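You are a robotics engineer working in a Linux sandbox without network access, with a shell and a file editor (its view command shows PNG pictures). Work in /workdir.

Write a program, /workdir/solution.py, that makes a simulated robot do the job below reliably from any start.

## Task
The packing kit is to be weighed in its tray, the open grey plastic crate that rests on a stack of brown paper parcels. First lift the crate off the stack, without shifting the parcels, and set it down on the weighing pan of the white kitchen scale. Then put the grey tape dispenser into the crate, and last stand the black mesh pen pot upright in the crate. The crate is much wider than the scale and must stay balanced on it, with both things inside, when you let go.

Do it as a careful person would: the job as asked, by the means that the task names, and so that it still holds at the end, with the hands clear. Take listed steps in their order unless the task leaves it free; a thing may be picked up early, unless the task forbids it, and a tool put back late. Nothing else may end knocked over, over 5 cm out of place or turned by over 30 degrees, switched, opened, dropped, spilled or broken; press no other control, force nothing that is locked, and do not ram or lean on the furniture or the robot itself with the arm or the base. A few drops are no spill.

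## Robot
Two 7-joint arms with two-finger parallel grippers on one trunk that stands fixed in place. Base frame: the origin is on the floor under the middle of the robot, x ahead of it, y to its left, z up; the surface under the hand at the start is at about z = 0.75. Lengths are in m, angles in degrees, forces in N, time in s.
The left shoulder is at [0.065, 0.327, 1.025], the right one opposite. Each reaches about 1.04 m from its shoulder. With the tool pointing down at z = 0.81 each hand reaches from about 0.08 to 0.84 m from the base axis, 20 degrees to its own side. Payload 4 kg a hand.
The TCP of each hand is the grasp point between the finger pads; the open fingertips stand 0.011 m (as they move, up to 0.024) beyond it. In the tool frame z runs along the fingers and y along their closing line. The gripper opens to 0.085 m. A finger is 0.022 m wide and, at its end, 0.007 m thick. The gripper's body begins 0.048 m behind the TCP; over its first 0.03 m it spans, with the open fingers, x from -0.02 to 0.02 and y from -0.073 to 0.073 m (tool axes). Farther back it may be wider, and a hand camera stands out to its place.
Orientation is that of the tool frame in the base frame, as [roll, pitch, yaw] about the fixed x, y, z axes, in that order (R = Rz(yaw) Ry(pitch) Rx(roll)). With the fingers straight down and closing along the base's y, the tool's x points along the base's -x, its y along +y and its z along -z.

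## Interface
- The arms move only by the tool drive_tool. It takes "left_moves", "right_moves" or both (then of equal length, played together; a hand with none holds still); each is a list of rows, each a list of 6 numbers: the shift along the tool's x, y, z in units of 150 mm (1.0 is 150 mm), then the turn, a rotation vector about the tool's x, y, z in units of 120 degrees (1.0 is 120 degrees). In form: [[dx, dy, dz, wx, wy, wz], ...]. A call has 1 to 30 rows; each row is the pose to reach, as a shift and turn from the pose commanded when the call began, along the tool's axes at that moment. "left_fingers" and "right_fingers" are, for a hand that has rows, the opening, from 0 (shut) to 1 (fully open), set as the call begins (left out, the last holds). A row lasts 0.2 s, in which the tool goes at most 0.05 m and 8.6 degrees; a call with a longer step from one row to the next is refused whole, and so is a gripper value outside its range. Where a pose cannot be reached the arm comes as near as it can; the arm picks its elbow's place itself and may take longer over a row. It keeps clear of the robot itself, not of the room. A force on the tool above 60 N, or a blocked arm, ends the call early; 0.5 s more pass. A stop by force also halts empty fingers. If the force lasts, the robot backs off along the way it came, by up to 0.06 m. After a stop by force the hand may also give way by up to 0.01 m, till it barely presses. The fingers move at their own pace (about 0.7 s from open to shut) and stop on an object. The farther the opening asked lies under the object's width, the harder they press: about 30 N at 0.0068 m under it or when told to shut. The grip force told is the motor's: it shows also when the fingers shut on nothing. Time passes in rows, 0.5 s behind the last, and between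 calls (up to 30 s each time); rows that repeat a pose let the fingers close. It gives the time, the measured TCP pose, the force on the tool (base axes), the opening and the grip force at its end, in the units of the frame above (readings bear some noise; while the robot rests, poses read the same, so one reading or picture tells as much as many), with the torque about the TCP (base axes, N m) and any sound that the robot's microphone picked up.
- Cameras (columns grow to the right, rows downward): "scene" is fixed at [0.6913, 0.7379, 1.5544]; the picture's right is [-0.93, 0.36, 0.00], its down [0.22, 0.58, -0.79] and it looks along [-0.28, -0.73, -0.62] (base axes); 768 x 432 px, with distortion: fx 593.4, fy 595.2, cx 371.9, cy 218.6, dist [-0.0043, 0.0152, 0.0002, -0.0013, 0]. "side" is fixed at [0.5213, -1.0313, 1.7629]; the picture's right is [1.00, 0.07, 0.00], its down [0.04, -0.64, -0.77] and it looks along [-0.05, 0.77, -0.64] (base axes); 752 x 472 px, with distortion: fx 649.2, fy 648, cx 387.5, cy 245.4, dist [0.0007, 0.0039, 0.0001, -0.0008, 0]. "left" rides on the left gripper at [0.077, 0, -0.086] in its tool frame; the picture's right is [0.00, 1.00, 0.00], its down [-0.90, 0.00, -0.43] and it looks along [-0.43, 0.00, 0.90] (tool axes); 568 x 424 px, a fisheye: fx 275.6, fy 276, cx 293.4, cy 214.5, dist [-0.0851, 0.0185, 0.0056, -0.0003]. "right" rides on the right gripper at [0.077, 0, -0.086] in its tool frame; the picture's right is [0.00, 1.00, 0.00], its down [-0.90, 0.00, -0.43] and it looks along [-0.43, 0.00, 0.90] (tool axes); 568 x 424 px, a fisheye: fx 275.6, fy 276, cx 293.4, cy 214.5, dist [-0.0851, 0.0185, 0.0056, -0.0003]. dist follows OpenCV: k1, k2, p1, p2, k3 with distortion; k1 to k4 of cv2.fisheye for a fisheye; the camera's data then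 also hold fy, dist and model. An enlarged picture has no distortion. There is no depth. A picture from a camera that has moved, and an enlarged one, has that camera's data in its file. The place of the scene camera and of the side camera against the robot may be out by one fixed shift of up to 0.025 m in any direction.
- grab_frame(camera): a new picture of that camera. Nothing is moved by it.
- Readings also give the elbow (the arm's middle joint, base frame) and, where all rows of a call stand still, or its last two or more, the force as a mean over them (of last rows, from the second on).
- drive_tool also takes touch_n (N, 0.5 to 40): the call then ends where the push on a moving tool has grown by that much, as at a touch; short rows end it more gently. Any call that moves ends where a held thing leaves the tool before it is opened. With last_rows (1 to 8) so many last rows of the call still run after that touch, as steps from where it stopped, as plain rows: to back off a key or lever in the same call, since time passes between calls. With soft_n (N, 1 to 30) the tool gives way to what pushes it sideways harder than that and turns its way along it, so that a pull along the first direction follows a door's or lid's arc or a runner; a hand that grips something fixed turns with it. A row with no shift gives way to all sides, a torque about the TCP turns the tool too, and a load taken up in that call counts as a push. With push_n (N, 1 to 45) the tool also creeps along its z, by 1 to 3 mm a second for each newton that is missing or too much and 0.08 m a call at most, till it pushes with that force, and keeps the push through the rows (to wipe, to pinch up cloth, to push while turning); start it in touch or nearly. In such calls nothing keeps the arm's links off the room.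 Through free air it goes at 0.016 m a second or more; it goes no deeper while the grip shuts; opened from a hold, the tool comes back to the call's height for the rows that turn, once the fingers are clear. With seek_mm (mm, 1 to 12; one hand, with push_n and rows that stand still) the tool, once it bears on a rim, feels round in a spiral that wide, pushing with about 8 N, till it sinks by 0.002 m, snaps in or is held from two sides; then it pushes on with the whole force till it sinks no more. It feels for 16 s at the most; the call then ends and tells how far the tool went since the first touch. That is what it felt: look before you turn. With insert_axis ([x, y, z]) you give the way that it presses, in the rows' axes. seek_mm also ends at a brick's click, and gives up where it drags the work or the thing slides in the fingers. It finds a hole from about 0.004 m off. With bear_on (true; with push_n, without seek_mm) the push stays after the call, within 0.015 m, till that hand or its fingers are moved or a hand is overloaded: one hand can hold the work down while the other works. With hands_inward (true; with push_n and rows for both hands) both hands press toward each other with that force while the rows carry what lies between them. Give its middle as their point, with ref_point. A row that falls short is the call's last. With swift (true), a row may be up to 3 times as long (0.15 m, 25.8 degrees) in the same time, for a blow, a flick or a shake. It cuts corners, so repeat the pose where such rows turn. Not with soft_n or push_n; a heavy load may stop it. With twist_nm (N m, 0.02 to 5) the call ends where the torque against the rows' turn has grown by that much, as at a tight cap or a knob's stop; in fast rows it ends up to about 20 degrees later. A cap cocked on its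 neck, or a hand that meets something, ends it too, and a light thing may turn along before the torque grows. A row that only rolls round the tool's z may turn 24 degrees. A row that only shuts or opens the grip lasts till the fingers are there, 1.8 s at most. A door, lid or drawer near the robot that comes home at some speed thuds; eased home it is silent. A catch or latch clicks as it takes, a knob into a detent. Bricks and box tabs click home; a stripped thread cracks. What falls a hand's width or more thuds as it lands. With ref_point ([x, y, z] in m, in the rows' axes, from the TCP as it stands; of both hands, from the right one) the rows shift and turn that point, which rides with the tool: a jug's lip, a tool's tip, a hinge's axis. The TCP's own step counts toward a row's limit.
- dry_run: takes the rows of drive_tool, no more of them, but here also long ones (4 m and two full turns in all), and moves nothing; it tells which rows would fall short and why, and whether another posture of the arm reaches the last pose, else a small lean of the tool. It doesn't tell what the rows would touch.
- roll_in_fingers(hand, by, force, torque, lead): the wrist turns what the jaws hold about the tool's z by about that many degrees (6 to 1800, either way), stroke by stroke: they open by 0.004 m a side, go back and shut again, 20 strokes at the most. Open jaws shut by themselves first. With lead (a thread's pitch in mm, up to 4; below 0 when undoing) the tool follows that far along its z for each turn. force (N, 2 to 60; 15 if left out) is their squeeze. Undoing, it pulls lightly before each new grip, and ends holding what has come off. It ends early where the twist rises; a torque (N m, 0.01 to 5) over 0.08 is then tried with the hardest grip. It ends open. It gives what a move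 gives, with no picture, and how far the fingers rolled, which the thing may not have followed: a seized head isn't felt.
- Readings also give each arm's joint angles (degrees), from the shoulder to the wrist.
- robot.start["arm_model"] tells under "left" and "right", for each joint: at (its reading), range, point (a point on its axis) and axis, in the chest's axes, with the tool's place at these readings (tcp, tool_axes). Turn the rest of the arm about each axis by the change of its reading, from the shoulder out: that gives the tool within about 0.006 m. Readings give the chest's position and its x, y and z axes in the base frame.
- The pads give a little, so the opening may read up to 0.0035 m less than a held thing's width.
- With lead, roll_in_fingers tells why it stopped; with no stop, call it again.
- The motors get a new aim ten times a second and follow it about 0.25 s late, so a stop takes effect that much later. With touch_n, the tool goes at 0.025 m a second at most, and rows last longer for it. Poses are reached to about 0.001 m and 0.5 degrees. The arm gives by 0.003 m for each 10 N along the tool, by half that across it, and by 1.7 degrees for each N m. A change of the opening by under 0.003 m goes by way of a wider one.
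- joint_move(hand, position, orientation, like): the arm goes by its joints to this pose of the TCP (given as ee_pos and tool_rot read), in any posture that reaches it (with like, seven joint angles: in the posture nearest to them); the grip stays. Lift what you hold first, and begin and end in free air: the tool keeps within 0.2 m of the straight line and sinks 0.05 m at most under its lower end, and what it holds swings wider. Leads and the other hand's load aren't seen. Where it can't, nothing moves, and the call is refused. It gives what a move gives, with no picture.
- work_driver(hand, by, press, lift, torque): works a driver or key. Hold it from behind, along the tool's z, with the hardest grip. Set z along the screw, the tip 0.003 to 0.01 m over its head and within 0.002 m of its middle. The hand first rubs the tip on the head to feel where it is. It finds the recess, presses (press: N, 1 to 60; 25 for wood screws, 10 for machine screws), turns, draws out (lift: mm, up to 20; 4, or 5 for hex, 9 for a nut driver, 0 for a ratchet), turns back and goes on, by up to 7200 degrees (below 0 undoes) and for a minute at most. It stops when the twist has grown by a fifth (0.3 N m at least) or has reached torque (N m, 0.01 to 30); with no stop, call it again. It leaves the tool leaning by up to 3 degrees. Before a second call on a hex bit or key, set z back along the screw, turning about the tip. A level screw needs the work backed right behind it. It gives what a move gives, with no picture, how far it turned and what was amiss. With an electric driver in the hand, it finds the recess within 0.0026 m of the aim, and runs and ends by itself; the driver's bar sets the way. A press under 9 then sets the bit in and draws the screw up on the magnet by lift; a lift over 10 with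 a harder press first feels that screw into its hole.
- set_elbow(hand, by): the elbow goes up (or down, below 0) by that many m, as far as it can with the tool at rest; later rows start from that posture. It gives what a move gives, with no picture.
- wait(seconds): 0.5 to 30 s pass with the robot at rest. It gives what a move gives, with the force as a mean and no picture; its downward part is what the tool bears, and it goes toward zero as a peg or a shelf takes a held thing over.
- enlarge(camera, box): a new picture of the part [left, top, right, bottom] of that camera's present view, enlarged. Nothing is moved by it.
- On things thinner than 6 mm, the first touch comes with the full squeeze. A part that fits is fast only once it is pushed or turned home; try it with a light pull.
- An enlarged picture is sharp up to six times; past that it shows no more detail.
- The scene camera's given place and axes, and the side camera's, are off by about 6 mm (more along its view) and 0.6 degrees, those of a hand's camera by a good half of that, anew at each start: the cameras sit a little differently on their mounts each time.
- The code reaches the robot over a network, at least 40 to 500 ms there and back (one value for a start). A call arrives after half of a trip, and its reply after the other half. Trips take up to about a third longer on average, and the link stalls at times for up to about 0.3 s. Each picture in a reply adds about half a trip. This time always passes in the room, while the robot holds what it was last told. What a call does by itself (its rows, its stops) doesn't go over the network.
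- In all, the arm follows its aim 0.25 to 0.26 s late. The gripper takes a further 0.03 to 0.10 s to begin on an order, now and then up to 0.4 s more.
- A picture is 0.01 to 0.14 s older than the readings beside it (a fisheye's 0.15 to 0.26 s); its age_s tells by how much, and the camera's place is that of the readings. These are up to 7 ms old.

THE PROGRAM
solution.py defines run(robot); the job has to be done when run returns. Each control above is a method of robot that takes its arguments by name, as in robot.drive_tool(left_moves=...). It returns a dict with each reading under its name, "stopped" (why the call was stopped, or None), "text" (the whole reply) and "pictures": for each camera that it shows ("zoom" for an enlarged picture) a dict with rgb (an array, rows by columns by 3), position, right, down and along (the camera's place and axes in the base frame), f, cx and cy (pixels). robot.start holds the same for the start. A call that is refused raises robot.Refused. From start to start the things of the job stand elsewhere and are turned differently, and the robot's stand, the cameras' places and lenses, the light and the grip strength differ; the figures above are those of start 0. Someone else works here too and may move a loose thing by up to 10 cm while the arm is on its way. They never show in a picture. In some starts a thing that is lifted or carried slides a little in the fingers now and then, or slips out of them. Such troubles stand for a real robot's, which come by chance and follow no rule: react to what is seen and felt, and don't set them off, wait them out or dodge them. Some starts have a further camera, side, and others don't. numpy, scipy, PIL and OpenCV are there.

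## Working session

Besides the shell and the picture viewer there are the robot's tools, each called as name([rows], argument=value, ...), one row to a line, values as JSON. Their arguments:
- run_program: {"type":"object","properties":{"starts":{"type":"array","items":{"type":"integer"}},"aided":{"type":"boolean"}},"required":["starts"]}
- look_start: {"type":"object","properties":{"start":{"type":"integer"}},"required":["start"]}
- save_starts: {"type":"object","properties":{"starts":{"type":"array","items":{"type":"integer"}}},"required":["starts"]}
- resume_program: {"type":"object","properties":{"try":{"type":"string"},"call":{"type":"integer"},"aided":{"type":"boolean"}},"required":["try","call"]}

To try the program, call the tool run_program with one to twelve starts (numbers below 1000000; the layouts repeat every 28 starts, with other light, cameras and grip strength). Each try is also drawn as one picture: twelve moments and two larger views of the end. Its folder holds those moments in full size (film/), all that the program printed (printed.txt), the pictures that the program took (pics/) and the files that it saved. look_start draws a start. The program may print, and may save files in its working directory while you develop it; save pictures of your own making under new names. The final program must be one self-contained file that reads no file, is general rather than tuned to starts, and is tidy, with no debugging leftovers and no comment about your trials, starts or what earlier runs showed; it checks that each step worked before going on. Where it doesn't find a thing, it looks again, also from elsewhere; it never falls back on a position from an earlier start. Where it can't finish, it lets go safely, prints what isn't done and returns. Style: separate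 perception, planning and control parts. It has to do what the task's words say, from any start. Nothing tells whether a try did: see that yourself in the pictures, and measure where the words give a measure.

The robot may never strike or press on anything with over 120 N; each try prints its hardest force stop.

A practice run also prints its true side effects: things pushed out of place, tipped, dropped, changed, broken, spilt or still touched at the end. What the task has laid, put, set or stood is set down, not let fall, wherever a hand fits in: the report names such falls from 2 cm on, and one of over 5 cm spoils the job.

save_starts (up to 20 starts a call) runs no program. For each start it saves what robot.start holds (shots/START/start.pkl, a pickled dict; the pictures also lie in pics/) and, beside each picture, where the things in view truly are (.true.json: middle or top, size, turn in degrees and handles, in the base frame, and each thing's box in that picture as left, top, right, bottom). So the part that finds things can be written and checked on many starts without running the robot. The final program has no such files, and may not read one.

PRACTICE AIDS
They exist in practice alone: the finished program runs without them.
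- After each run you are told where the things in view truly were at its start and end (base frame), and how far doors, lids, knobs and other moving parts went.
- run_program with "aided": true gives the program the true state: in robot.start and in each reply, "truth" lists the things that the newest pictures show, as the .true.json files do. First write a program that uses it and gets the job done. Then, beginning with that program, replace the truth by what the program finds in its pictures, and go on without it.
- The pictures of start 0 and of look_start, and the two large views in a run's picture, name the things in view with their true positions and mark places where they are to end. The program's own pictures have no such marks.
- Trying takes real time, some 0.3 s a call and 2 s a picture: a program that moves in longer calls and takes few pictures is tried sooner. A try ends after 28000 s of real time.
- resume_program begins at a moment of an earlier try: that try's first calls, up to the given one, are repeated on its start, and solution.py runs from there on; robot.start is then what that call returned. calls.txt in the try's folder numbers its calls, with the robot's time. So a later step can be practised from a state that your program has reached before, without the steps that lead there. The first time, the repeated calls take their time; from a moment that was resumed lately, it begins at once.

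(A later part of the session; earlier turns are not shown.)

```bash
cd /workdir; cat dev/p5_job.py
```

```text
# ======================================================================================
# The job
# ======================================================================================

class Job:
    """Does whichever step is next till all is seen to be done."""

    STEPS_ALLOWED = 30
    REPEATS_ALLOWED = 5     # of one and the same setback

    def __init__(self, robot):
        self.body, self.scene = Body(robot), Scene()
        self.things = self.scene.things
        self.eyes = Eyes(robot, self.body, self.scene)
        self.arms = {hand: Arm(hand, robot.start) for hand in HANDS}
        self.pilot = Pilot(self.body, self.arms, self.eyes, self.scene)
        self.porter = Porter(self.pilot)
        self.tried = []     # the tool poses of the grasps that came to nothing

    # ---- Looking ----

    def find(self, kind, views=(), likely=None, looks=14):
        """Finds a thing in the given views; else looks at its likely place, then at hints and unseen places."""
        views, visited = list(views), []
        if self.scene.spot(kind, views):
            return
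        near = self.things.get("scale", self.body.tool("right"))[:3, 3] if likely is None else likely
        for count in range(looks):
            hint = self.scene.hint
            if likely is not None and count < 2:
                point = near
            elif hint is not None and count % 2 == 0 and times_visited(hint.frame[:3, 3], visited) < 2:
                point = hint.frame[:3, 3]
            else:
                point = next_place_to_search(views, obstacles(self.things), near, visited)
            visited.append(point)
            with suppress(Stuck):
                target = np.array([*point[:2], support_height(self.things, point) + 0.05])
                views.append(self.pilot.look_at(target, eyes_used=[view.eye for view in views]))
                if self.scene.spot(kind, views[-1:]):
                    return
        raise Setback(f"the {kind} is nowhere to be seen")

    def find_again(self, kind):
        """Finds a lost thing. A lying pot is then looked at from more sides, to tell its mouth from its foot."""
        last = self.scene.lost[kind]
        if kind == "scale" and "crate" in self.things and distance(self.things["crate"], last) < 0.2:
            self.lift_crate_away("it hides the scale")
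        try:
            self.find(kind, likely=last[:3, 3])
        except Setback:
            if kind in LOOSE and kind in self.scene.dropped and crate_is_on_pan(self.things):
                self.lift_crate_away(f"the {kind} may be leaning on it")
            raise
        views = [self.eyes.views[-1]]
        while kind == "pot" and self.scene.is_lying(kind) and len(views) < 4:
            with suppress(Stuck):
                self.pilot.look_at(middles_of(kind, self.things[kind]), eyes_used=[view.eye for view in views])
            views.append(self.eyes.views[-1])
            if self.scene.size_up_pot(views):
                return

    def survey(self):
        """Finds everything, and on the way the errors of the cameras' mounts."""
        for hand in HANDS:
            self.pilot.unwind(hand)
        for kind in ("crate", "scale"):
            self.find(kind, self.eyes.views)
        for hand, kind in (("right", "scale"), ("left", "crate")):
            self.pilot.look_at(place(self.things[kind], 0.03 * Z), hand, turned_by=80.0)
        self.find("stack", self.eyes.views, likely=part_way(self.things["crate"], self.things["scale"], 0.65)[:3, 3])
        landmarks = {kind: levelled(kind, self.things[kind]) for kind in ("crate", "stack", "scale")}
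        self.things.update(self.eyes.calibrate(landmarks))
        self.things["crate"] = right_way_round(self.eyes.views, self.things)
        with suppress(Setback):
            self.find("fan", self.eyes.views, looks=4)
        for kind in LOOSE:
            try:
                self.find(kind, self.eyes.views, looks=6)
            except Setback:
                self.scene.lost[kind] = self.things["scale"]    # a lost thing gets the closer search
        self.scene.surveyed = True

    def review(self, point, kinds):
        """Brings things up to date from a look at a point, and searches for those that it doesn't show."""
        view = self.pilot.look_at(point)
        for kind in kinds:
            with suppress(Setback):
                self.scene.confirm(view, kind)
            if kind in self.scene.lost:
                self.find_again(kind)

    def look_into_crate(self):
        self.review(place(self.things["crate"], 0.02 * Z), ["crate", *self.contents()])

    def inspect(self):
        """Looks into the crate from above, and then at the scale's front, which the crate should leave free."""
        self.look_into_crate()
        if crate_is_on_pan(self.things):
            self.review(place(self.things["scale"], BUTTON_MIDDLE * (1.2, 0.0, 1.2)), ["scale"])

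    def contents(self):
        return [kind for kind in LOOSE if {kind, "crate"} <= set(self.things) and is_in_crate(self.things, kind)]

    # ---- The crate ----

    def move_crate(self):
        berth = plan_berth(self.things)
        if berth is None:
            self.scene.lose("scale")
            raise Setback("no room is seen for the crate on the scale")
        for kind in LOOSE:
            if is_in_the_way(self.arms.values(), self.things, kind, berth):
                self.set_aside(kind, berth)
                return
        self.carry_crate(berth, home=place_on_parcels(self.things))
        self.inspect()

    def lift_crate_away(self, reason):
        print(f"The crate goes back onto the parcels for now: {reason}.")
        self.carry_crate(place_on_parcels(self.things), home=self.things["crate"])

    def carry_crate(self, goal, home):
        """Takes the crate to a goal, or failing that to its home. What is in it then has to be found again."""
        self.porter.take(BY_THE_WALLS, *self.choose_wall_grasps(goal))
        load = {kind: np.linalg.inv(self.things["crate"]) @ self.things.pop(kind) for kind in self.contents()}
        try:
            self.porter.deliver(goal, home)
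        finally:
            self.scene.lost.update({kind: self.things["crate"] @ frame for kind, frame in load.items()})

    def choose_wall_grasps(self, goal):
        """A grasp for each hand by which the arms can take the crate all the way, and the ways there."""
        crate, hold = self.things["crate"], BY_THE_WALLS
        start = lifted(crate)
        stations = np.array([crate, *thing_line(start, over(goal, start[2, 3]), 0.1), goal])
        lefts, rights = (wall_grasps(self.arms[hand], crate, goal)[:4] for hand in HANDS)
        for left, right in sorted(np.ndindex(len(lefts), len(rights)), key=sum):
            grasps = {"left": lefts[left], "right": rights[right]}
            ways = {hand: self.arms[hand].route(self.body.tool(hand), crate @ grasp @ hold.back_off,
                                                hand_balls(hold.opening), self.scene.solids(), FREE)
                    for hand, grasp in grasps.items()}
            if (all(way is not None for way in ways.values())
                    and self.body.can_follow(ways, {hand: stations @ grasp for hand, grasp in grasps.items()})):
                return grasps, ways
        raise Stuck("the hands can't reach the crate")

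    # ---- The dispenser and the pot ----

    def set_aside(self, kind, berth):
        """Moves a thing to a near and bare place, from which it can be taken with the crate in its berth."""
        print(f"The {kind} is set aside first.")
        frame, eyes_used = self.things[kind], []
        # The black pot is best kept on the ground on which it was seen.
        same_ground = "pot" if kind == "pot" and support_height(self.things, frame[:3, 3]) == TABLE_Z else "scale"
        for within, anchor in ((0.2, same_ground), (0.25, same_ground), (0.35, "scale"), (0.6, "scale")):
            if within < 0.3:
                point = place(frame, 0.03 * Z)
            else:
                point = next_place_to_search(self.eyes.views, [*self.scene.solids(), footprint(berth)], frame[:3, 3])
            view = self.pilot.look_at(point, eyes_used=eyes_used)
            eyes_used.append(view.eye)
            self.scene.glance(view, [kind])
            bare = self.scene.clutter = BareTable(self.eyes.views, self.things, kind, anchor)
            for hold, posture in ways_to_move(self.things, kind):
                spots = spots_aside(self.arms.values(), self.things, kind, posture, berth, bare, within)
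                if self.transfer(hold, spots, [footprint(berth)]):
                    return
        raise Stuck(f"there is no way to set the {kind} aside")

    def pack(self, kind):
        for hold, posture in ways_to_move(self.things, kind):
            if is_upright(posture) and self.transfer(hold, spots_in_crate(self.things, kind)):
                return
        berth = self.things["crate"]
        try:
            self.set_aside(kind, berth)
        except Stuck:
            before = {**self.things, "crate": place_on_parcels(self.things)}
            if kind in self.contents() or not is_in_the_way(self.arms.values(), before, kind, berth):
                raise
            self.lift_crate_away(f"the {kind} is too close to it")

    def transfer(self, hold, spots, kept_free=()):
        """Takes a loose thing to the best of the spots that it can get to. Tells whether there was one."""
        kind, tools = hold.kind, {hand: self.body.tool(hand) for hand in HANDS}
        for plan in plan_transfers(self.arms.values(), tools, self.scene, hold, spots, self.tried, kept_free):
            hand = plan.arm.hand
            self.pilot.rest(OTHER[hand])
            taking, setting = self.things[kind] @ plan.grasp, plan.spot @ plan.grasp
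            way = self.pilot.way_to(hand, taking @ hold.back_off, hold.opening)
            onward = laden_way(plan.arm, hold, plan.grasp, taking, plan.spot,
                               self.pilot.solids_round(hand, without=(kind,)), self.scene.clutter)
            if way is None or onward is None:
                continue
            if self.body.can_follow(*({hand: np.array(leg)} for leg in (way, [taking], onward, [setting]))):
                self.tried.append(taking)
                self.porter.take(hold, {hand: plan.grasp}, {hand: way})
                self.porter.deliver(plan.spot, home=self.things[kind])
                self.tried.clear()
                if is_upright(plan.spot):
                    self.scene.confirm(self.eyes.look(hand), kind)
                else:
                    self.scene.lose(kind)    # it may roll
                return True
        return False

    # ---- The whole ----

    def undone(self):
        """The things that aren't known to have been set down where they belong, in the task's order."""
        done = {kind for kind in self.contents() if is_upright(self.things[kind])}
        if crate_is_on_pan(self.things):
            done.add("crate")
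        return [kind for kind in ("crate", *LOOSE) if kind not in done or kind in self.scene.dropped]

    def next_step(self):
        """Does one step, and tells whether the job was then seen to be done."""
        self.porter.abandon()
        if not self.scene.surveyed:
            self.survey()
        if "crate" in self.things and self.scene.dropped.intersection(self.scene.lost):
            self.look_into_crate()    # what fell may have knocked it
        for kind in sorted(self.scene.lost, key=lambda kind: kind in LOOSE):
            self.find_again(kind)
        steps = self.undone()
        if not steps:
            self.inspect()
            return not self.undone()
        if steps[0] == "crate":
            self.move_crate()
        else:
            self.pack(steps[0])
        return False

    def withdraw(self):
        """Leaves both hands empty and clear of everything."""
        with suppress(Exception):
            self.porter.abandon()
        for hand in HANDS:
            with suppress(Exception):
                self.pilot.rest(hand)

    def work(self):
        """Goes on till all is done or there is no headway. An unforeseen fault is met like a setback."""
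        setbacks = Counter()
        for _ in range(self.STEPS_ALLOWED):
            try:
                if self.next_step():
                    return
            except Exception as setback:
                print(f"Setback: {setback}.")
                setbacks[str(setback)] += 1
                if setbacks[str(setback)] > self.REPEATS_ALLOWED:
                    return
                if isinstance(setback, Stuck) or not isinstance(setback, Setback) or setbacks[str(setback)] > 2:
                    self.withdraw()
                if isinstance(setback, Blocked):
                    for kind in LOOSE:
                        self.scene.lose(kind)


def run(robot):
    job = Job(robot)
    job.work()
    job.withdraw()
    wants = {"crate": "the crate isn't seen to be set down on the scale's pan",
             "dispenser": "the tape dispenser isn't seen to be set down in the crate",
             "pot": "the pen pot isn't seen to be stood upright in the crate"}
    left = [wants[kind] for kind in job.undone()]
    print("Not done: " + "; ".join(left) + "." if left else "Done: the kit stands in its crate on the scale.")
```

```bash
cd /workdir; cat dev/p4_control.py
```

```text
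# ======================================================================================
# Control: the arms and the fingers, moving the empty hands, and carrying
# ======================================================================================

class Slip(Setback):
    """A held thing has left the fingers."""


class Stuck(Setback):
    """An arm finds no way from where it is."""


class FellShort(Setback):
    """An arm came to one of its limits on the way."""


class Blocked(Setback):
    """A held thing found no rest at its goal: something may have been moved there."""


class Body:
    """Drives the two hands along paths of tool poses and keeps their latest readings."""

    ROWS_A_CALL = 28
    SETTLING_ROWS = 2

    def __init__(self, robot):
        self.robot = robot
        self.readings = robot.start

    def tool(self, hand):
        rotation = Rotation.from_euler("xyz", self.readings[f"{hand}_tool_rot"], degrees=True)
        return pose(self.readings[f"{hand}_ee_pos"], rotation.as_matrix())

    def opening(self, hand):
        return self.readings[f"{hand}_width"]

    def joints(self, hand):
        return np.array(self.readings[f"{hand}_joint angles"])

    def _rows(self, hand, path):
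        relative = np.linalg.inv(self.tool(hand)) @ np.asarray(path)
        turns = Rotation.from_matrix(relative[:, :3, :3]).as_rotvec(degrees=True)
        for index in range(1, len(turns)):
            if np.linalg.norm(turns[index] - turns[index - 1]) > 180.0:
                turns[index] -= 360.0 * unit(turns[index])
        return np.hstack([relative[:, :3, 3] / 0.15, turns / 120.0]).tolist()

    def _act(self, control, **arguments):
        """Makes one call and tells whether it ended at the touch that was asked for."""
        try:
            self.readings = control(**arguments)
        except self.robot.Refused as refusal:
            raise Setback(f"a move was refused: {refusal}") from refusal
        stopped = self.readings["stopped"]
        if stopped and "left the tool" in stopped:
            raise Slip("the held thing slipped out of the fingers")
        if stopped and "as much as was asked" not in stopped:
            raise Setback(f"a move was stopped: {stopped}")
        return bool(stopped)

    def follow(self, paths, touch=None):
        """Plays the hands' paths together. With touch (N), tells whether a touch ended them early."""
        count = max(len(path) for path in paths.values())
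        guard = {"touch_n": touch} if touch else {}
        for first in range(0, count, self.ROWS_A_CALL):
            last = first + self.ROWS_A_CALL
            steps = np.arange(first, last if last < count else count + self.SETTLING_ROWS)
            parts = {hand: path.take(steps, axis=0, mode="clip") for hand, path in paths.items()}
            moves = {f"{hand}_moves": self._rows(hand, part) for hand, part in parts.items()}
            if self._act(self.robot.drive_tool, **moves, **guard):
                return True
            for hand, part in parts.items():
                if distance(self.tool(hand), part[-1]) > 0.008:
                    raise FellShort(f"the {hand} hand fell short of its path")
        return False

    def can_follow(self, *stages):
        """Whether the robot says that the hands can follow the paths of one stage after another."""
        picks = {hand: [] for hand in stages[0]}
        for paths in stages:
            count = max(len(path) for path in paths.values())
            steps = np.unique(np.linspace(count - 1, 0, 30 // len(stages)).round().astype(int))
            for hand, path in paths.items():
                picks[hand].extend(path.take(steps, axis=0, mode="clip"))
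        try:
            reply = self.robot.dry_run(**{f"{hand}_moves": self._rows(hand, poses) for hand, poses in picks.items()})
        except self.robot.Refused:
            return False
        return "fall short" not in reply["text"]

    def change_posture(self, hand, joints):
        """Takes the arm to the posture nearest these joint angles; the hand ends where it is."""
        self._act(self.robot.joint_move, hand=hand, position=self.readings[f"{hand}_ee_pos"],
                  orientation=self.readings[f"{hand}_tool_rot"], like=joints.tolist())

    def set_fingers(self, hands, opening):
        """Opens the fingers to a width; at zero they shut with their full force."""
        if opening and all(abs(self.opening(hand) - opening) < 0.003 for hand in hands):
            return
        arguments = {}
        for hand in hands:
            arguments[f"{hand}_moves"] = [[0.0] * 6] * 5
            arguments[f"{hand}_fingers"] = min(opening / FULL_OPENING, 1.0)
        self._act(self.robot.drive_tool, **arguments)

    def weigh(self, hands):
        """The steady load that these hands bear on average; below zero where they press down."""
        self._act(self.robot.wait, seconds=0.5)
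        return -np.mean([self.readings[f"{hand}_mean force"][2] for hand in hands])


class Pilot:
    """Moves the empty hands about, clear of the things and of each other."""

    def __init__(self, body, arms, eyes, scene):
        self.body, self.arms, self.eyes, self.scene = body, arms, eyes, scene

    def solids_round(self, hand, without=()):
        return [*self.scene.solids(without), hand_solid(self.body.tool(OTHER[hand]))]

    def way_to(self, hand, goal, opening):
        """A way for the empty hand that meets nothing, or None."""
        return self.arms[hand].route(self.body.tool(hand), goal, hand_balls(opening), self.solids_round(hand), FREE)

    def go_to_first(self, hand, goals):
        """Takes the hand to the first of the goals that it can get to, or as near to that as it comes."""
        for goal in goals[:12]:
            way = self.way_to(hand, goal, self.body.opening(hand))
            if way is not None and self.body.can_follow({hand: way}):
                with suppress(FellShort):
                    self.body.follow({hand: way})
                return
        raise Stuck(f"the {hand} hand finds no free way")

    def go_straight(self, goals, step, touch=None):
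        return self.body.follow({hand: self.arms[hand].line(self.body.tool(hand), goal, step)
                                 for hand, goal in goals.items()}, touch)

    def unwind(self, hand):
        """Gives an arm whose joints have wound up its usual posture back. The hand must be high in free air."""
        usual = self.arms[hand].usual_joints(self.body.tool(hand))
        if np.abs(self.body.joints(hand) - usual)[::2].max() > 70.0:
            with suppress(Setback):
                self.body.change_posture(hand, usual)

    def rest(self, hand):
        """Takes the hand out of the way; or, if the arm is too wound up for that, part of the way."""
        rest, tool = self.arms[hand].rest, self.body.tool(hand)
        if distance(tool, rest) > 0.02:
            part_ways = [pose(rest[:3, 3] + share * (tool - rest)[:3, 3] * (0.5, 1.0, 0.0), tool[:3, :3])
                         for share in (0.0, 0.5, 1.0)]
            self.go_to_first(hand, [rest, *part_ways])
            self.unwind(hand)

    def look_at(self, point, hand=None, eyes_used=(), turned_by=0.0):
        """Takes a picture round a point with the given hand, or else with the one on its side."""
        if hand is None:
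            hand = "left" if point[1] > 0.0 else "right"
            self.rest(OTHER[hand])
        arm, tool = self.arms[hand], self.body.tool(hand)
        lookouts = arm.lookouts(tool, point, self.solids_round(hand), obstacles(self.scene.things), eyes_used)
        self.go_to_first(hand, lookouts[np.abs(arm.heading(lookouts) - arm.heading(tool)) >= turned_by])
        self.body.set_fingers([hand], FULL_OPENING)
        return self.eyes.look(hand)


class Porter:
    """Takes a thing with one hand or both, carries it and sets it down."""

    TRIES_ALLOWED = 4
    ROWS_A_STRETCH = 10     # after which the hold on a loose thing is checked

    def __init__(self, pilot):
        self.pilot, self.body, self.eyes, self.scene = pilot, pilot.body, pilot.eyes, pilot.scene
        self.hold = None        # on the thing in the fingers
        self.grasps = {}        # for each hand on it, the tool in the thing's frame

    # ---- Taking ----

    def take(self, hold, grasps, ways):
        """Goes along the ways to just over a thing, sees that all is still as planned, and grips it."""
        self.body.set_fingers(list(grasps), hold.opening)
        self.body.follow(ways)
        views = {hand: self.eyes.look(hand) for hand in grasps}
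        self.scene.confirm(next(iter(views.values())), hold.kind)
        if hold.kind == "crate":
            self.scene.glance(views["right"], ("scale", *LOOSE))
        self.grip(hold, grasps)

    def grip(self, hold, grasps):
        """Reaches down from just over a thing, looks once more and shuts the fingers."""
        kind, frame, hands = hold.kind, self.scene.things[hold.kind], list(grasps)
        waiting = {hand: frame @ grasp @ hold.back_off for hand, grasp in grasps.items()}
        self.pilot.go_straight(waiting, CAREFUL)
        try:
            if self.pilot.go_straight({hand: frame @ grasp for hand, grasp in grasps.items()}, GUARDED, touch=5.0):
                raise Setback(f"a finger met something on its way to the {kind}")
            if not (is_lying(frame) or is_still_there(self.eyes.look(hands[0]), kind, self.scene.things)):
                raise Setback(f"the {kind} isn't between the fingers")
            self.body.set_fingers(hands, 0.0)
            if self.holding(hold, hands) != hands:
                raise Setback(f"the fingers got no proper hold on the {kind}")
        except Setback:
            self.body.set_fingers(hands, hold.opening)
            self.pilot.go_straight(waiting, CAREFUL)
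            raise
        self.hold = hold
        self.note_grasps(frame, hands)

    def note_grasps(self, frame, hands):
        """Takes these hands to hold the thing, at this pose, just where they are now."""
        self.grasps.update({hand: np.linalg.inv(frame) @ self.body.tool(hand) for hand in hands})

    def holding(self, hold, hands):
        """Those of the hands whose fingers are as far apart as they are in this hold."""
        least, most = hold.widths
        return [hand for hand in hands if least <= self.body.opening(hand) <= most]

    def retake_crate(self, hand):
        """Takes hold again with the hand that has lost the crate, while the other one keeps its wall up."""
        print(f"The crate has slipped from the {hand} hand, which takes hold again.")
        things, keeper = self.scene.things, OTHER[hand]
        self.open_and_back_off([hand], self.hold.opening)
        del self.grasps[hand]
        sighting = best_of(sighting for side in HANDS
                           for sighting in sightings_near(self.eyes.look(side), "crate", things, things["crate"],
                                                          CRATE_FALLS_WITHIN, fallen=True)
                           if distance(sighting.frame @ self.grasps[keeper], self.body.tool(keeper)) < 0.028)
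        if sighting is None:
            raise Slip("it isn't seen how the crate hangs")
        crate = things["crate"] = sighting.frame
        squared = pose(self.body.tool(keeper)[:3, 3], (crate @ self.grasps[keeper])[:3, :3])
        self.pilot.go_straight({keeper: squared}, GUARDED)
        self.note_grasps(crate, [keeper])
        self.grip(self.hold, {hand: wall_grasps(self.pilot.arms[hand], crate, crate)[0]})

    def mend_hold(self):
        """Deals with a thing that has slipped but still hangs on, and tells whether there was one."""
        holding = self.holding(self.hold, self.grasps)
        if self.hold is BY_THE_WALLS and len(holding) == 1:
            self.retake_crate(OTHER[holding[0]])
            return True
        if self.hold is BY_THE_BODY and self.holding(BY_THE_ROLL, self.grasps):
            print("The dispenser has slid down in the fingers, which now hold its roll.")
            self.hold = BY_THE_ROLL
            self.grasps = {hand: grasp @ pose(-ROLL_SLIDE * Z) for hand, grasp in self.grasps.items()}
            return True
        return False

    # ---- Carrying ----

    def held_pose(self):
        hand, grasp = next(iter(self.grasps.items()))
        return self.body.tool(hand) @ np.linalg.inv(grasp)

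    def carry(self, frames, touch=None):
        """Takes the held thing through these poses. With touch (N), tells whether a touch ended that early."""
        try:
            touched = self.body.follow({hand: frames @ grasp for hand, grasp in self.grasps.items()}, touch)
        finally:
            self.scene.things[self.hold.kind] = self.held_pose()
        if len(self.holding(self.hold, self.grasps)) < len(self.grasps):
            raise Slip(f"the fingers have lost their hold on the {self.hold.kind}")
        return touched

    def carry_straight(self, goal, step):
        self.carry(thing_line(self.held_pose(), goal, step))

    def bring_thing(self, goal):
        (hand, grasp), = self.grasps.items()
        way = laden_way(self.pilot.arms[hand], self.hold, grasp, self.body.tool(hand), goal,
                        self.pilot.solids_round(hand, without=(self.hold.kind,)), self.scene.clutter)
        if way is None:
            raise Setback(f"there is no free way for the {self.hold.kind}")
        for stretch in np.array_split(way @ np.linalg.inv(grasp), len(way) // self.ROWS_A_STRETCH + 1):
            sinking = stretch[-1][2, 3] < stretch[:, 2, 3].max() - 0.005
            if self.carry(stretch, 2.0 * self.hold.touch if sinking else None):
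                raise Blocked(f"the {self.hold.kind} met something on its way")

    def regard_crate(self):
        """Sees how the crate hangs in the fingers, in which it may have slid, and that the scale is still there."""
        view = self.eyes.look("right")
        sighting = track(view, "crate", self.scene.things, held=True)
        if sighting is not None:
            self.scene.things["crate"] = sighting.frame
            self.note_grasps(sighting.frame, HANDS)
        self.scene.glance(view, ["scale"])

    def bring_crate(self, goal):
        """Lifts the crate clear and carries it over its goal, with a look before each stretch."""
        start = lifted(self.held_pose())
        self.carry_straight(start, GUARDED)
        for share, step in ((0.5, LADEN), (1.0, LADEN), (1.0, CAREFUL)):
            self.regard_crate()
            self.carry_straight(part_way(start, over(goal, start[2, 3]), share), step)

    # ---- Setting down ----

    def lower(self, goal):
        """Lowers the held thing toward a goal, and tells whether something has taken its weight."""
        for _ in range(4):
            here = self.held_pose()
            close = over(goal, min(here[2, 3], goal[2, 3] + 0.025))
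            path = [*thing_line(here, close, GUARDED), *thing_line(close, shifted(goal, -0.015 * Z), CREEPING)]
            if not self.carry(np.array(path), self.hold.touch):
                break
            for _ in range(8):
                load = self.body.weigh(self.grasps)
                if load < 0.5:
                    return True
                self.note_grasps(self.held_pose(), self.grasps)
                self.carry_straight(shifted(self.held_pose(), -(0.0005 + 0.0003 * load) * Z), CREEPING)
        return False

    def set_down(self, goal):
        """Brings the held thing to a goal, and lets go once it rests there."""
        kind = self.hold.kind
        for _ in range(2):
            (self.bring_crate if kind == "crate" else self.bring_thing)(goal)
            above = self.held_pose()
            if self.lower(goal) and self.held_pose()[2, 3] - goal[2, 3] < self.hold.leeway:
                self.let_go(list(self.grasps))
                self.scene.things[kind] = goal
                self.scene.dropped.discard(kind)
                return
            self.carry_straight(above, CAREFUL)
        raise Blocked(f"the {kind} didn't come to rest where it should")

    def deliver(self, goal, home):
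        """Sets the held thing down at its goal; failing that, back at its home."""
        for tries_left in reversed(range(self.TRIES_ALLOWED)):
            try:
                return self.set_down(goal)
            except Setback as setback:
                if self.hold is None:
                    raise
                if tries_left and (self.mend_hold() or isinstance(setback, FellShort)):
                    continue
                if self.holding(self.hold, self.grasps) == list(self.grasps):
                    self.set_down(home)
                raise

    def open_and_back_off(self, hands, opening):
        self.body.set_fingers(hands, opening)
        self.pilot.go_straight({hand: self.body.tool(hand) @ self.hold.back_off for hand in hands}, CAREFUL)

    def let_go(self, hands):
        try:
            self.open_and_back_off(hands, min(max(map(self.body.opening, hands)) + 0.02, FULL_OPENING))
        finally:
            self.hold, self.grasps = None, {}

    def abandon(self):
        """Leaves the hands empty after a setback. What they still hold is lowered first, till it rests."""
        if self.hold is None:
            return
        kind, hands = self.hold.kind, list(self.grasps)
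        self.grasps = {hand: self.grasps[hand] for hand in hands if 0.002 <= self.body.opening(hand) <= 0.083}
        if self.grasps:
            with suppress(Setback):
                self.lower(shifted(self.held_pose(), -0.3 * Z))
        self.scene.dropped.add(kind)
        self.scene.lose(kind)
        self.let_go(hands)
```

View /workdir/runs/039_start168/film/09_404s.png

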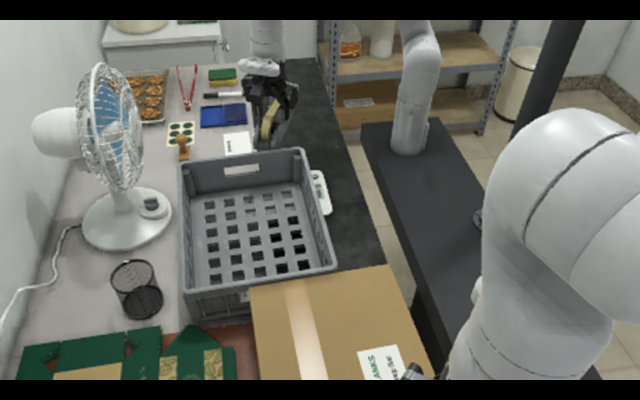

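```bash
cd /workdir; ls runs/039_start168/pics | grep png | tr '\n' ' '
```

```text
000_left.png 000_right.png 000_scene.png 000_side.png 004_right.png 007_left.png 014_right.png 018_right.png 022_right.png 035_right.png 041_left.png 042_right.png 046_left.png 050_right.png 053_right.png 055_right.png 074_right.png 078_right.png 083_right.png 086_right.png 090_right.png 094_right.png 102_left.png 107_left.png 108_right.png 111_left.png 115_right.png 117_right.png 120_right.png 136_right.png 141_right.png 144_right.png 148_right.png 159_right.png 165_left.png 166_right.png 169_left.png 172_right.png 174_right.png 177_right.png 192_right.png 195_right.png 200_right.png 203_right.png 218_right.png 222_right.png 226_right.png 230_right.png 234_left.png 235_right.png 238_left.png 245_left.png 246_right.png 249_left.png 255_left.png 256_right.png 259_left.png 270_left.png 271_right.png 274_left.png 285_left.png 286_right.png 289_left.png 300_left.png 301_right.png 304_left.png 
```

```bash
cd /workdir; cp solution.py /tmp/final_v4_copy.py; cmp solution.py /tmp/final_v4.py && echo same; cat > /tmp/peek.py <<'EOF'
import numpy as np
def run(robot):
    s = robot.start
    print(s.get("text"))
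    for cam in ("side", "scene", "right"):
        try:
            r = robot.grab_frame(camera=cam)
            for t in r.get("truth", []) or []:
                print(cam, t)
        except Exception as e:
            print(cam, e)
EOF
cp /tmp/peek.py solution.py; cat dev/p3_planning.py
```

```text
same
# ======================================================================================
# Planning: goals, grasps, spots, lookouts and routes
# ======================================================================================

DOWN = turn(Y, 180)                                         # the tool pointing down, closing along y
BACK_OFF = pose((0.0, 0.0, -0.075))                         # from a grasp to where the hand waits and looks
WALL_BACK_OFF = pose((0.0, 0.0, -0.05))                     # the same for the crate's walls

# Steps from row to row (m).
FREE, LADEN, CAREFUL, GUARDED, CREEPING = 0.035, 0.025, 0.012, 0.005, 0.002
AMPLE_GAP = 0.025


def clearance(frames, balls, solids):
    """For each frame, the least gap between the balls that ride on it and the solids."""
    points = place(frames, balls[:, :3])
    return np.min([(solid.gap(points) - balls[:, 3]).min(axis=-1) for solid in solids], axis=0)


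def keeps_off(leg, end, balls, solids):
    """Whether the hand and its load each stay clear of every solid on a leg, or as clear as at that leg's end."""
    parts = [part for part in (balls[balls[:, 3] > 0.0], balls[balls[:, 3] == 0.0]) if len(part)]
    return all(clearance(leg, part, [solid]).min() >= min(clearance(end, part, [solid]), 0.008) - 0.002
               for part in parts for solid in [*solids, TABLE])


def crowding(gaps, least, ample):
    """A cost that is nothing for an ample gap and endless for one below the least."""
    return np.where(gaps < least, np.inf, 4.0 * (np.maximum(ample - gaps, 0.0) / (ample - least)) ** 2)


def button_gap(scale, crates):
    """How far the scale's button stays outside the crate's underside."""
    inner = np.einsum("...i,...ij->...j", place(scale, BUTTON_MIDDLE) - crates[..., :3, 3], crates[..., :3, :2])
    return (np.abs(inner) - CRATE_SIZE[:2] / 2).max(axis=-1) - BUTTON_RADIUS


def crate_is_on_pan(things):
    if "crate" not in things or "scale" not in things:
        return False
    crate, scale = things["crate"], things["scale"]
    offset = np.abs(local(scale, crate[:3, 3]) - PAN_MIDDLE)
    return bool(tilt_of(crate) < LEVEL_WITHIN and offset[2] < 0.008 and np.all(offset[:2] < PAN_SIZE / 2 - 0.005)
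                and button_gap(scale, crate) > -BUTTON_RADIUS)


def is_in_crate(things, kind):
    outline = local(things["crate"], place(things[kind], OUTLINES[kind][:, :3]))
    return np.all(np.abs(outline[:, :2]) < CRATE_SIZE[:2] / 2) and abs(outline[:, 2].min() - CRATE_FLOOR) < 0.012


def plan_berth(things):
    """The crate's pose nearest the pan's middle that leaves the button and the parcels untouched, or None."""
    scale = things["scale"]
    ticks = np.arange(-0.06, 0.061, 0.002)
    offsets = np.array([(x, y, 0.0) for x in ticks for y in ticks if np.hypot(x, y) < 0.065])
    yaws = np.arange(-25.0, 25.1)
    square_on = 180.0 * round(yaw_of(things["crate"]) / 180.0)
    berths = arrayed([turn(Z, square_on + yaw) for yaw in yaws], place(scale, PAN_MIDDLE + offsets))
    costs = (np.linalg.norm(offsets, axis=1) + 0.00005 * np.abs(yaws)[:, None]).ravel()
    order = np.argsort(costs)
    order = order[button_gap(scale, berths[order]) >= 0.006]
    fixtures = obstacles(things, without=("crate", "scale", *LOOSE))
    for batch in np.array_split(order, len(order) // 500 + 1):
        free = batch[clearance(berths[batch], OUTLINES["crate"], fixtures) >= 0.009]
        if len(free):
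            return berths[free[0]]
    return None


def place_on_parcels(things):
    """The crate's pose in the middle of the stack's top and square with it."""
    stack = things["stack"]
    half_turns = round(wrap(yaw_of(things["crate"]) - yaw_of(stack)) / 180.0)
    return stack @ pose(STACK_SIZE * Z) @ turn(Z, 180.0 * half_turns)


def rim_grasp(azimuth, radius, height, lean):
    """The tool pinching a rim, leaning along it; at a steep lean, only with the ends of its fingers."""
    crossing = pose((-0.009 * np.sin(np.radians(lean)), radius, height))
    return turn(Z, azimuth) @ crossing @ turn(Y, -lean) @ DOWN @ pose((0.004 if abs(lean) <= 45 else -0.011) * Z)


def girth_grasps():
    """The tool with the lying pot's whole width between its fingers, and the palm clear of it."""
    grasps = np.array([pose(height * Z) @ turn(Z, azimuth) @ turn(Y, 90 + lean) @ pose(-0.005 * Z)
                       for azimuth in range(-36, 37, 12) for height in (0.015, 0.03, 0.05, 0.07, 0.085)
                       for lean in range(-45, 61, 15)])
    return grasps[clearance(grasps, hand_balls(FULL_OPENING), solids_of("pot", np.eye(4))) > 0.002]


def both_ways(grasps):
    return np.array([grasp @ turn(Z, roll) for grasp in grasps for roll in (0, 180)])


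@dataclass
class Hold:
    """A way of holding a thing."""
    kind: str
    grasps: np.ndarray      # tool poses in the thing's frame
    opening: float          # of the fingers on the way in
    widths: tuple           # the openings that show a proper hold
    touch: float            # N that tell a hand that the thing meets its support
    leeway: float           # how much higher than planned that may happen
    back_off: np.ndarray    # from the grasp to where the hand waits and looks


BY_THE_WALLS = Hold("crate", both_ways([rim_grasp(azimuth, (CRATE_SIZE[1] - CRATE_WALL) / 2, CRATE_SIZE[2], lean)
                                        for azimuth in (0, 180) for lean in range(-30, 31, 10)]),
                    opening=0.034, widths=(0.005, 0.022), touch=4.0, leeway=0.008, back_off=WALL_BACK_OFF)
BY_THE_BODY = Hold("dispenser", both_ways([pose(0.031 * Z) @ DOWN]),
                   opening=FULL_OPENING, widths=(0.045, 0.078), touch=4.0, leeway=0.025, back_off=BACK_OFF)
FROM_ITS_SIDE = replace(BY_THE_BODY, grasps=both_ways([pose((0.012, -0.009 * side, 0.036)) @ turn(X, 90 * side) @ DOWN
                                                       for side in (-1, 1)]))
# If the dispenser slides down between the fingers, they may catch its roll; it then hangs this much lower.
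BY_THE_ROLL, ROLL_SLIDE = replace(BY_THE_BODY, widths=(0.012, 0.026)), 0.044
BY_THE_RIM = Hold("pot", both_ways([rim_grasp(azimuth, POT_RADIUS - 0.002, POT_HEIGHT, lean)
                                    for lean in range(-60, 61, 15)
                                    for azimuth in range(0, 360, 30 if abs(lean) < 45 else 15)]),
                  opening=0.040, widths=(0.002, 0.020), touch=2.5, leeway=0.035, back_off=BACK_OFF)
BY_THE_GIRTH = Hold("pot", both_ways(girth_grasps()),
                    opening=FULL_OPENING, widths=(0.068, 0.083), touch=2.5, leeway=0.025, back_off=BACK_OFF)


class Arm:
    """What one arm can reach, and the ways that its hand can take."""

    def __init__(self, hand, start):
        model = start["arm_model"][hand]
        joints = np.array(model["point"])
        self.hand, self.side = hand, 1 if hand == "left" else -1
        self.shoulder = joints[1] + start["chest position"]
        self.wrist_back = np.linalg.norm(model["tcp"] - joints[5])
        self.upper_arm, self.forearm = np.linalg.norm(joints[[3, 5]] - joints[[1, 3]], axis=1)
        self.span = self.upper_arm + self.forearm - 0.02
        self.rest = level_pose(0.36, self.side * 0.60, 1.13, self.side * 45) @ DOWN

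    def _wrists(self, tools):
        return tools[..., :3, 3] - self.wrist_back * tools[..., :3, 2] - self.shoulder

    def _angles(self, tools):
        """The tool's lean (a rotation vector), its heading, and the wrist's twist that this takes."""
        pointing, wrists = tools[..., :3, 2], self._wrists(tools)
        lean = unit(np.cross(-Z, pointing)) * np.degrees(np.arccos(np.clip(-pointing[..., 2:], -1.0, 1.0)))
        forward = Rotation.from_rotvec(-lean, degrees=True).apply(-tools[..., :3, 0])
        azimuth = np.degrees(np.arctan2(wrists[..., 1], wrists[..., 0]))
        twist = (self.side * (np.degrees(np.arctan2(forward[..., 1], forward[..., 0])) - azimuth) + 60.0) % 360.0 - 60.0
        return lean, azimuth + self.side * twist, twist

    def heading(self, tools):
        return self._angles(tools)[1]

    def usual_joints(self, tool):
        """Joint angles from which the arm is free to move on: with the elbow up and a little outward."""
        _, heading, twist = self._angles(tool)
        return np.array([twist - self.side * heading - 30.0, 20.0, -30.0, 80.0, 10.0, 90.0,
                         np.clip(175.0 - twist, -150.0, 150.0)])

    def _bend(self, tools):
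        """The angle between the tool and the forearm, with the elbow at its highest."""
        wrists = self._wrists(tools)
        reach, outward = np.linalg.norm(wrists, axis=-1, keepdims=True), unit(wrists)
        along = np.clip((self.forearm ** 2 + reach ** 2 - self.upper_arm ** 2) / (2 * self.forearm * reach), -1.0, 1.0)
        forearms = along * outward - np.sqrt(1.0 - along ** 2) * unit(Z - outward[..., 2:] * outward)
        return np.degrees(np.arccos(np.clip(np.sum(forearms * tools[..., :3, 2], axis=-1), -1.0, 1.0)))

    def strain(self, tools):
        """A cost that grows toward the arm's limits and is endless beyond them."""
        lean, _, twist = self._angles(tools)
        lean, reach = np.linalg.norm(lean, axis=-1), np.linalg.norm(self._wrists(tools), axis=-1)
        return (crowding(self.span - reach, 0.0, 0.06) + crowding(reach, 0.26, 0.34) + (lean / 35.0) ** 2
                + crowding(np.minimum(twist + 45.0, 290.0 - twist), 0.0, 60.0) + np.where(lean > 65.0, np.inf, 0.0)
                + crowding(110.0 - self._bend(tools), 0.0, 12.0))

    def line(self, start, goal, step):
        """The poses, row by row, from one tool pose to another, turning the way that the wrist can."""
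        leans, headings, _ = self._angles(np.array([start, goal]))
        turning = np.linalg.norm(leans[1] - leans[0]) + abs(headings[1] - headings[0])
        count = int(np.ceil(max(distance(start, goal) / step, turning / min(7.0, 250.0 * step + 1.0), 1.0)))
        shares = np.arange(1, count + 1)[:, None] / count
        path = np.tile(np.eye(4), (count, 1, 1))
        path[:, :3, 3] = start[:3, 3] + shares * (goal[:3, 3] - start[:3, 3])
        swing = Rotation.from_rotvec(leans[0] + shares * (leans[1] - leans[0]), degrees=True)
        spin = Rotation.from_rotvec((headings[0] + shares * (headings[1] - headings[0])) * Z, degrees=True)
        path[:, :3, :3] = (swing * spin).as_matrix() @ DOWN[:3, :3]
        return path

    def _raised(self, tool, height, back):
        """The tool at a height at least, drawn toward the shoulder as far as asked or needed."""
        tool = shifted(tool, max(height - tool[2, 3], 0.0) * Z)
        wrist = self._wrists(tool)
        room = np.sqrt(max((self.span - 0.002) ** 2 - wrist[2] ** 2, 0.0))
        return shifted(tool, -max(np.linalg.norm(wrist[:2]) - room, back) * unit(wrist * (1, 1, 0)))

    def route(self, start, goal, balls, solids, step, clutter=CLUTTER, snug=AMPLE_GAP, bows=(0.0,)):
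        """The lowest and straightest free way up, across and down for the balls that ride on the tool, or None.

        The way across may curve aside by one of the bows. It keeps an ample gap; next to a start that is
        closer to something, down to a snug one.
        """
        def is_free(tools):
            wanted = 0.7 * first_gap + 0.3 * np.linalg.norm(tools[:, :2, 3] - start[:2, 3], axis=1)
            return (clearance(tools, balls, [TABLE, clutter]).min() >= AMPLE_GAP
                    and np.all(clearance(tools, balls, solids) >= np.clip(wanted, snug, AMPLE_GAP)))

        @lru_cache(None)
        def turning_point(end, height, back):
            foot = (start, goal)[end]
            tool = self._raised(foot, height, back)
            free = is_free(tool[None]) and keeps_off(self.line(foot, tool, CAREFUL), foot, balls, solids)
            return tool if free else None

        first_gap = clearance(start, balls, solids)
        heights, backs = np.arange(min(start[2, 3], goal[2, 3]), 1.3, 0.015), (0.0, 0.06, 0.15)
        ways = sorted(product(heights, bows, backs, backs), key=lambda way: np.abs(way) @ (1.0, 0.5, 0.5, 0.5))
        for height, bow, *back in ways:
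            over_start, over_goal = (turning_point(end, height, back[end]) for end in (0, 1))
            if over_start is None or over_goal is None:
                continue
            across = self.line(over_start, over_goal, step)
            aside = bow * unit(np.cross(Z, (over_goal - over_start)[:3, 3]))
            across[:, :3, 3] += np.outer(np.sin(np.linspace(0.0, np.pi, len(across) + 1)[1:]), aside)
            if not is_free(across) or np.isinf(self.strain(across)).any():
                continue
            up, down = self.line(start, over_start, 0.6 * step), self.line(over_goal, goal, CAREFUL)
            return np.concatenate([up, [over_start], across, [over_goal], down])
        return None

    def lookouts(self, tool, target, solids, screens, eyes_used):
        """Tool poses from which the camera sees round a point, the best first and none like an earlier one."""
        sideways = unit(np.cross(target - self.shoulder, Z))
        sights = [far * unit((aside, 0.0, 1.0)) for far in (0.30, 0.36, 0.42) for aside in (-0.22, -0.7)]
        tools = np.array([pose(target) @ turn(sideways, lean) @ turn(Z, heading) @ DOWN @ pose(-CAMERA_PLACE - sight)
                          for lean, heading, sight in product((0, 15, 30), range(0, 360, 30), sights)])
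        tools = tools[np.isfinite(self.strain(tools))]
        eyes = place(tools, CAMERA_PLACE[None])[:, 0]
        points = patch_around(target)
        hidden = [np.any([screen.hides(points, eye) for screen in [*screens, TABLE]], axis=0).mean() for eye in eyes]
        gaps = clearance(tools, hand_balls(FULL_OPENING), [*solids, CLUTTER])
        # With the upper arm upright, the first and the third joint wind up against each other.
        off_upright = np.linalg.norm(self._wrists(tools) - self.upper_arm * Z, axis=1) - self.forearm
        costs = (self.strain(tools) + crowding(gaps, 0.03, 0.06) + crowding(off_upright, 0.0, 0.06)
                 + 6.0 * np.array(hidden) + np.linalg.norm(tools[:, :3, 3] - tool[:3, 3], axis=1) / 0.3
                 + np.abs(self.heading(tools) - self.heading(tool)) / 150.0 + 6.0 * (1.0 - unit(eyes - target)[:, 2]))
        for eye in eyes_used:
            costs += 6.0 * np.exp(-(np.linalg.norm(eyes - eye, axis=1) / 0.08) ** 2)
        return tools[ranked(costs)]

    def grasp_costs(self, tools, opening, solids):
        """What speaks against having the hand at each of these poses, and backing off from it."""
        costs = np.maximum(self.strain(tools), self.strain(shifted(tools, 0.15 * Z)).clip(max=6.0))
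        costs[np.isinf(self.strain(tools @ BACK_OFF))] = np.inf
        usable, balls = np.isfinite(costs), hand_balls(opening)
        if usable.any():
            gaps = np.min([clearance(tools[usable] @ part_way(np.eye(4), BACK_OFF, share), balls, solids)
                           for share in np.linspace(0.0, 1.0, 4)], axis=0)
            costs[usable] += crowding(gaps, 0.005, 0.03)
            costs[usable] += crowding(clearance(tools[usable], balls, [TABLE]), 0.003, 0.004)
        return costs


def ranked(costs):
    """The indices of the finite costs, the least first."""
    order = np.argsort(costs)
    return order[np.isfinite(costs[order])]


def arrayed(attitudes, points):
    """Every attitude at every point."""
    frames = np.repeat(np.asarray(attitudes), len(points), axis=0)
    frames[:, :3, 3] += np.tile(points, (len(attitudes), 1))
    return frames


def wall_grasps(arm, crate, berth):
    """The grasps on the crate's wall at this arm's side that serve for the whole way, the best first."""
    grasps = BY_THE_WALLS.grasps
    grasps = grasps[arm.side * ((crate @ grasps)[:, 1, 3] - crate[1, 3]) > 0]
    stations = (crate @ grasps @ WALL_BACK_OFF, lifted(berth) @ grasps)
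    costs = sum(arm.strain(tools) + np.abs(arm.heading(tools)) / 20.0 for tools in stations)
    return grasps[ranked(costs)]


def part_way(start, goal, share):
    turning = Rotation.from_matrix(goal[:3, :3] @ start[:3, :3].T).as_rotvec()
    return nudged(start, share * np.concatenate([goal[:3, 3] - start[:3, 3], turning]))


def thing_line(start, goal, step):
    """A carried thing's poses, row by row, from one pose to another."""
    count = int((distance(start, goal) + 0.0035 * angle_between(start, goal)) / step) + 1
    return np.array([part_way(start, goal, row / count) for row in range(1, count + 1)])


def lifted(crate):
    """The crate level, clear of the parcels and no lower than any part of its underside is now."""
    highest = crate[2, 3] + np.abs(crate[2, :2]) @ CRATE_SIZE[:2] / 2
    return level_pose(*crate[:2, 3], max(highest, TABLE_Z + STACK_SIZE[2] + 0.03), yaw_of(crate))


def footprint(berth):
    """The room that the crate takes up in its berth, down to the table."""
    return block(berth, CRATE_SIZE + 0.1 * Z, -0.05 * Z)


def pick_options(arms, things, hold):
    """Each (cost, arm, grasp) by which a loose thing can be taken where it is, the best first."""
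    solids, options = obstacles(things, without=(hold.kind,)), []
    for arm in arms:
        costs = arm.grasp_costs(things[hold.kind] @ hold.grasps, hold.opening, solids)
        options += [(costs[index], arm, hold.grasps[index]) for index in ranked(costs)]
    return sorted(options, key=lambda option: option[0])


def is_in_the_way(arms, things, kind, berth):
    """Whether a loose thing lies in the crate's berth, or so near that it couldn't be taken from there."""
    def trouble(crate):
        return min((cost for hold, _ in ways_to_move(things, kind)
                    for cost, _, _ in pick_options(arms, {**things, "crate": crate}, hold)), default=np.inf)

    if is_in_crate(things, kind):
        return False
    return (clearance(things[kind], OUTLINES[kind], [footprint(berth)]) < 0.02
            or trouble(berth) > max(trouble(things["crate"]) + 1.0, 5.0))


def ways_to_move(things, kind):
    """Each hold for a loose thing, with the posture in which to set it down. What lies is stood up if it can be."""
    upright, nearest = np.eye(4), max(postures(kind), key=lambda posture: posture[2, :3] @ things[kind][2, :3])
    if is_upright(nearest):
        return [(BY_THE_RIM if kind == "pot" else BY_THE_BODY, upright)]
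    if kind == "pot":
        return [(BY_THE_RIM, upright), (BY_THE_GIRTH, upright), (BY_THE_GIRTH, nearest), (BY_THE_RIM, nearest)]
    # With a finger under its base, the dispenser is set on that base's edge, from which it settles upright.
    return [(FROM_ITS_SIDE, rolled(40.0 * nearest[2, 1])), (FROM_ITS_SIDE, nearest)]


def setting_attitudes(kind, posture):
    return [turn(Z, yaw) @ posture for yaw in range(0, 360, 15 if kind == "dispenser" else 30)]


def best_spots(frames, costs):
    order = ranked(costs)[:900]
    return frames[order], costs[order]


def spots_in_crate(things, kind):
    """Places on the crate's floor with their costs: best over the pan, each thing toward its own end.

    A thing that has fallen in there isn't put back where it landed.
    """
    crate = things["crate"]
    wanted = place(things["scale"], PAN_MIDDLE) + {"dispenser": -0.04, "pot": 0.06}[kind] * Y
    floor = list(product(np.arange(-0.105, 0.11, 0.015), np.arange(-0.135, 0.14, 0.015), [CRATE_FLOOR]))
    frames = arrayed(setting_attitudes(kind, np.eye(4)), place(crate, floor))
    around = solids_of("crate", crate)[1:] + obstacles(things, without=(kind, "crate", "scale"))
    off, moved = (np.linalg.norm((middles_of(kind, frames) - point)[:, :2], axis=1)
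                  for point in (wanted, middles_of(kind, things[kind])))
    return best_spots(frames, off / 0.03 + 5.0 * (moved < 0.055)
                      + crowding(clearance(frames, OUTLINES[kind], around), 0.012, 0.03))


def spots_on_table(things, kind, posture, berth, bare, within):
    """Places on the bare table near a thing and out of the crate's way, with their costs."""
    here, points = middles_of(kind, things[kind]), bare.points(0.05)
    points = points[np.linalg.norm((points - here)[:, :2], axis=1) < within]
    frames = arrayed(setting_attitudes(kind, posture), points[::len(points) // 600 + 1])
    room = bare.room_at(place(frames, OUTLINES[kind][:, :3])).min(axis=1)
    frames, room = frames[room > 0.012], room[room > 0.012]
    gaps = clearance(frames, OUTLINES[kind], [*obstacles(things, without=(kind,)), footprint(berth)])
    return frames, crowding(room, 0.012, 0.03) + crowding(gaps, 0.035, 0.06)


def spots_on_parcels(things, kind, posture):
    """Places round the middle of the stack's top, with their costs, which are endless while something is there."""
    top = list(product((-0.04, 0.0, 0.04), (-0.09, -0.03, 0.03), [STACK_SIZE[2]]))
    frames = arrayed(setting_attitudes(kind, posture), place(things["stack"], top))
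    return frames, crowding(clearance(frames, OUTLINES[kind], obstacles(things, without=(kind, "stack"))), 0.02, 0.03)


def spots_aside(arms, things, kind, posture, berth, bare, within):
    """Places where a thing can wait for its turn or for a new grasp, with their costs."""
    def trouble(hold, lean):
        leans = np.degrees(np.arccos(np.clip(-(posture @ hold.grasps)[:, 2, 2], -1.0, 1.0)))
        return np.min([arm.grasp_costs(frames @ grasp, hold.opening, around)
                       for arm in arms for grasp in hold.grasps[np.abs(leans - lean) < 1.0]], axis=0)

    frames, costs = map(np.concatenate, zip(spots_on_table(things, kind, posture, berth, bare, within),
                                            spots_on_parcels(things, kind, posture)))
    costs += np.linalg.norm(middles_of(kind, frames) - middles_of(kind, things[kind]), axis=1) / 0.1
    if kind == "pot" and is_lying(posture):
        # Best where its rim can be pinched next; else where it can be turned round from above.
        around = [*obstacles(things, without=(kind,)), footprint(berth)]
        costs += np.minimum(trouble(BY_THE_RIM, 45.0), 15.0 + trouble(BY_THE_GIRTH, 0.0))
    return best_spots(frames, costs)


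@dataclass
class Transfer:
    """A way for one hand to move a loose thing."""
    arm: Arm
    hold: Hold
    grasp: np.ndarray    # the tool in the thing's frame
    spot: np.ndarray     # where the thing is to rest
    cost: float


def laden_way(arm, hold, grasp, start, spot, solids, clutter):
    """The tool's way with a loose thing to just over a spot, or over the rim if that is in the crate; or None."""
    balls = np.vstack([hand_balls(hold.opening), np.pad(local(grasp, OUTLINES[hold.kind][:, :3]), ((0, 0), (0, 1)))])
    into_crate = 0.01 < place(spot, OUTLINES[hold.kind][:, :3])[:, 2].min() - TABLE_Z < 0.06
    height, bows = (0.125, (0.0,)) if into_crate else (0.03, (0.0, -0.035, 0.035))
    # Where there is no way straight up, the hand first backs out as it came in.
    for backed_out in (start, start @ hold.back_off):
        first = arm.line(start, backed_out, CAREFUL)
        if keeps_off(first, start, balls, solids):
            way = arm.route(backed_out, shifted(spot, height * Z) @ grasp, balls, solids, LADEN, clutter, 0.006, bows)
            if way is not None:
                return np.concatenate([first, way])
    return None


def plan_transfers(arms, tools, scene, hold, spots, tried, kept_free=()):
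    """Ways to take a loose thing to one of the spots: the best first, low ones and untried ones by choice."""
    (frames, spot_costs), frame = spots, scene.things[hold.kind]
    solids, plans = scene.solids(without=(hold.kind,)), []
    for pick_cost, arm, grasp in pick_options(arms, scene.things, hold)[:30] if len(frames) else []:
        taking, setting = arm.heading(frame @ grasp), arm.heading(frames @ grasp)
        costs = (pick_cost + spot_costs + arm.grasp_costs(frames @ grasp, hold.opening, [*solids, *kept_free])
                 + np.abs(setting - taking) / 120.0 + abs(taking - arm.heading(tools[arm.hand])) / 240.0
                 + 2.0 * sum(angle_between(frame @ grasp, tool) < 25.0 for tool in tried))
        # Of each turning, only the best spot counts.
        order = ranked(costs)
        order = order[np.sort(np.unique(np.round(setting[order]), return_index=True)[1])]
        plans += [Transfer(arm, hold, grasp, frames[index], costs[index]) for index in order[:6]]
    plans = sorted(plans, key=lambda plan: plan.cost)[:14]
    for plan in plans:
        way = laden_way(plan.arm, hold, plan.grasp, frame @ plan.grasp, plan.spot, solids, scene.clutter)
        plan.cost += np.inf if way is None else (way @ np.linalg.inv(plan.grasp))[:, 2, 3].max() / 0.03
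    return [plans[index] for index in ranked(np.array([plan.cost for plan in plans]))]


def patch_around(point):
    """Points on a level square round one that is to be looked at."""
    ticks = np.linspace(-0.08, 0.08, 5)
    return point + np.array([(x, y, 0.0) for x in ticks for y in ticks])


def times_visited(point, visited):
    return sum(np.linalg.norm(point[:2] - earlier[:2]) < 0.05 for earlier in visited)


def next_place_to_search(views, solids, near, visited=()):
    """The place on the table that the views have shown least, the nearer to a point the better."""
    def promise(point):
        patch = patch_around(point)
        unseen = np.all([solid.gap(patch) > 0.03 for solid in [*solids, TABLE]], axis=0).astype(float)
        for view in views:
            unseen[view.sees(patch, solids) & (np.linalg.norm(patch - view.eye, axis=1) < 0.5)] *= 0.2
        return unseen.mean() * 0.3 ** times_visited(point, visited) / (0.3 + np.linalg.norm(point[:2] - near[:2]))

    return max((np.array([x, y, TABLE_Z + 0.05]) for x in (0.35, 0.55, 0.75) for y in np.arange(-0.6, 0.61, 0.15)),
               key=promise)
```

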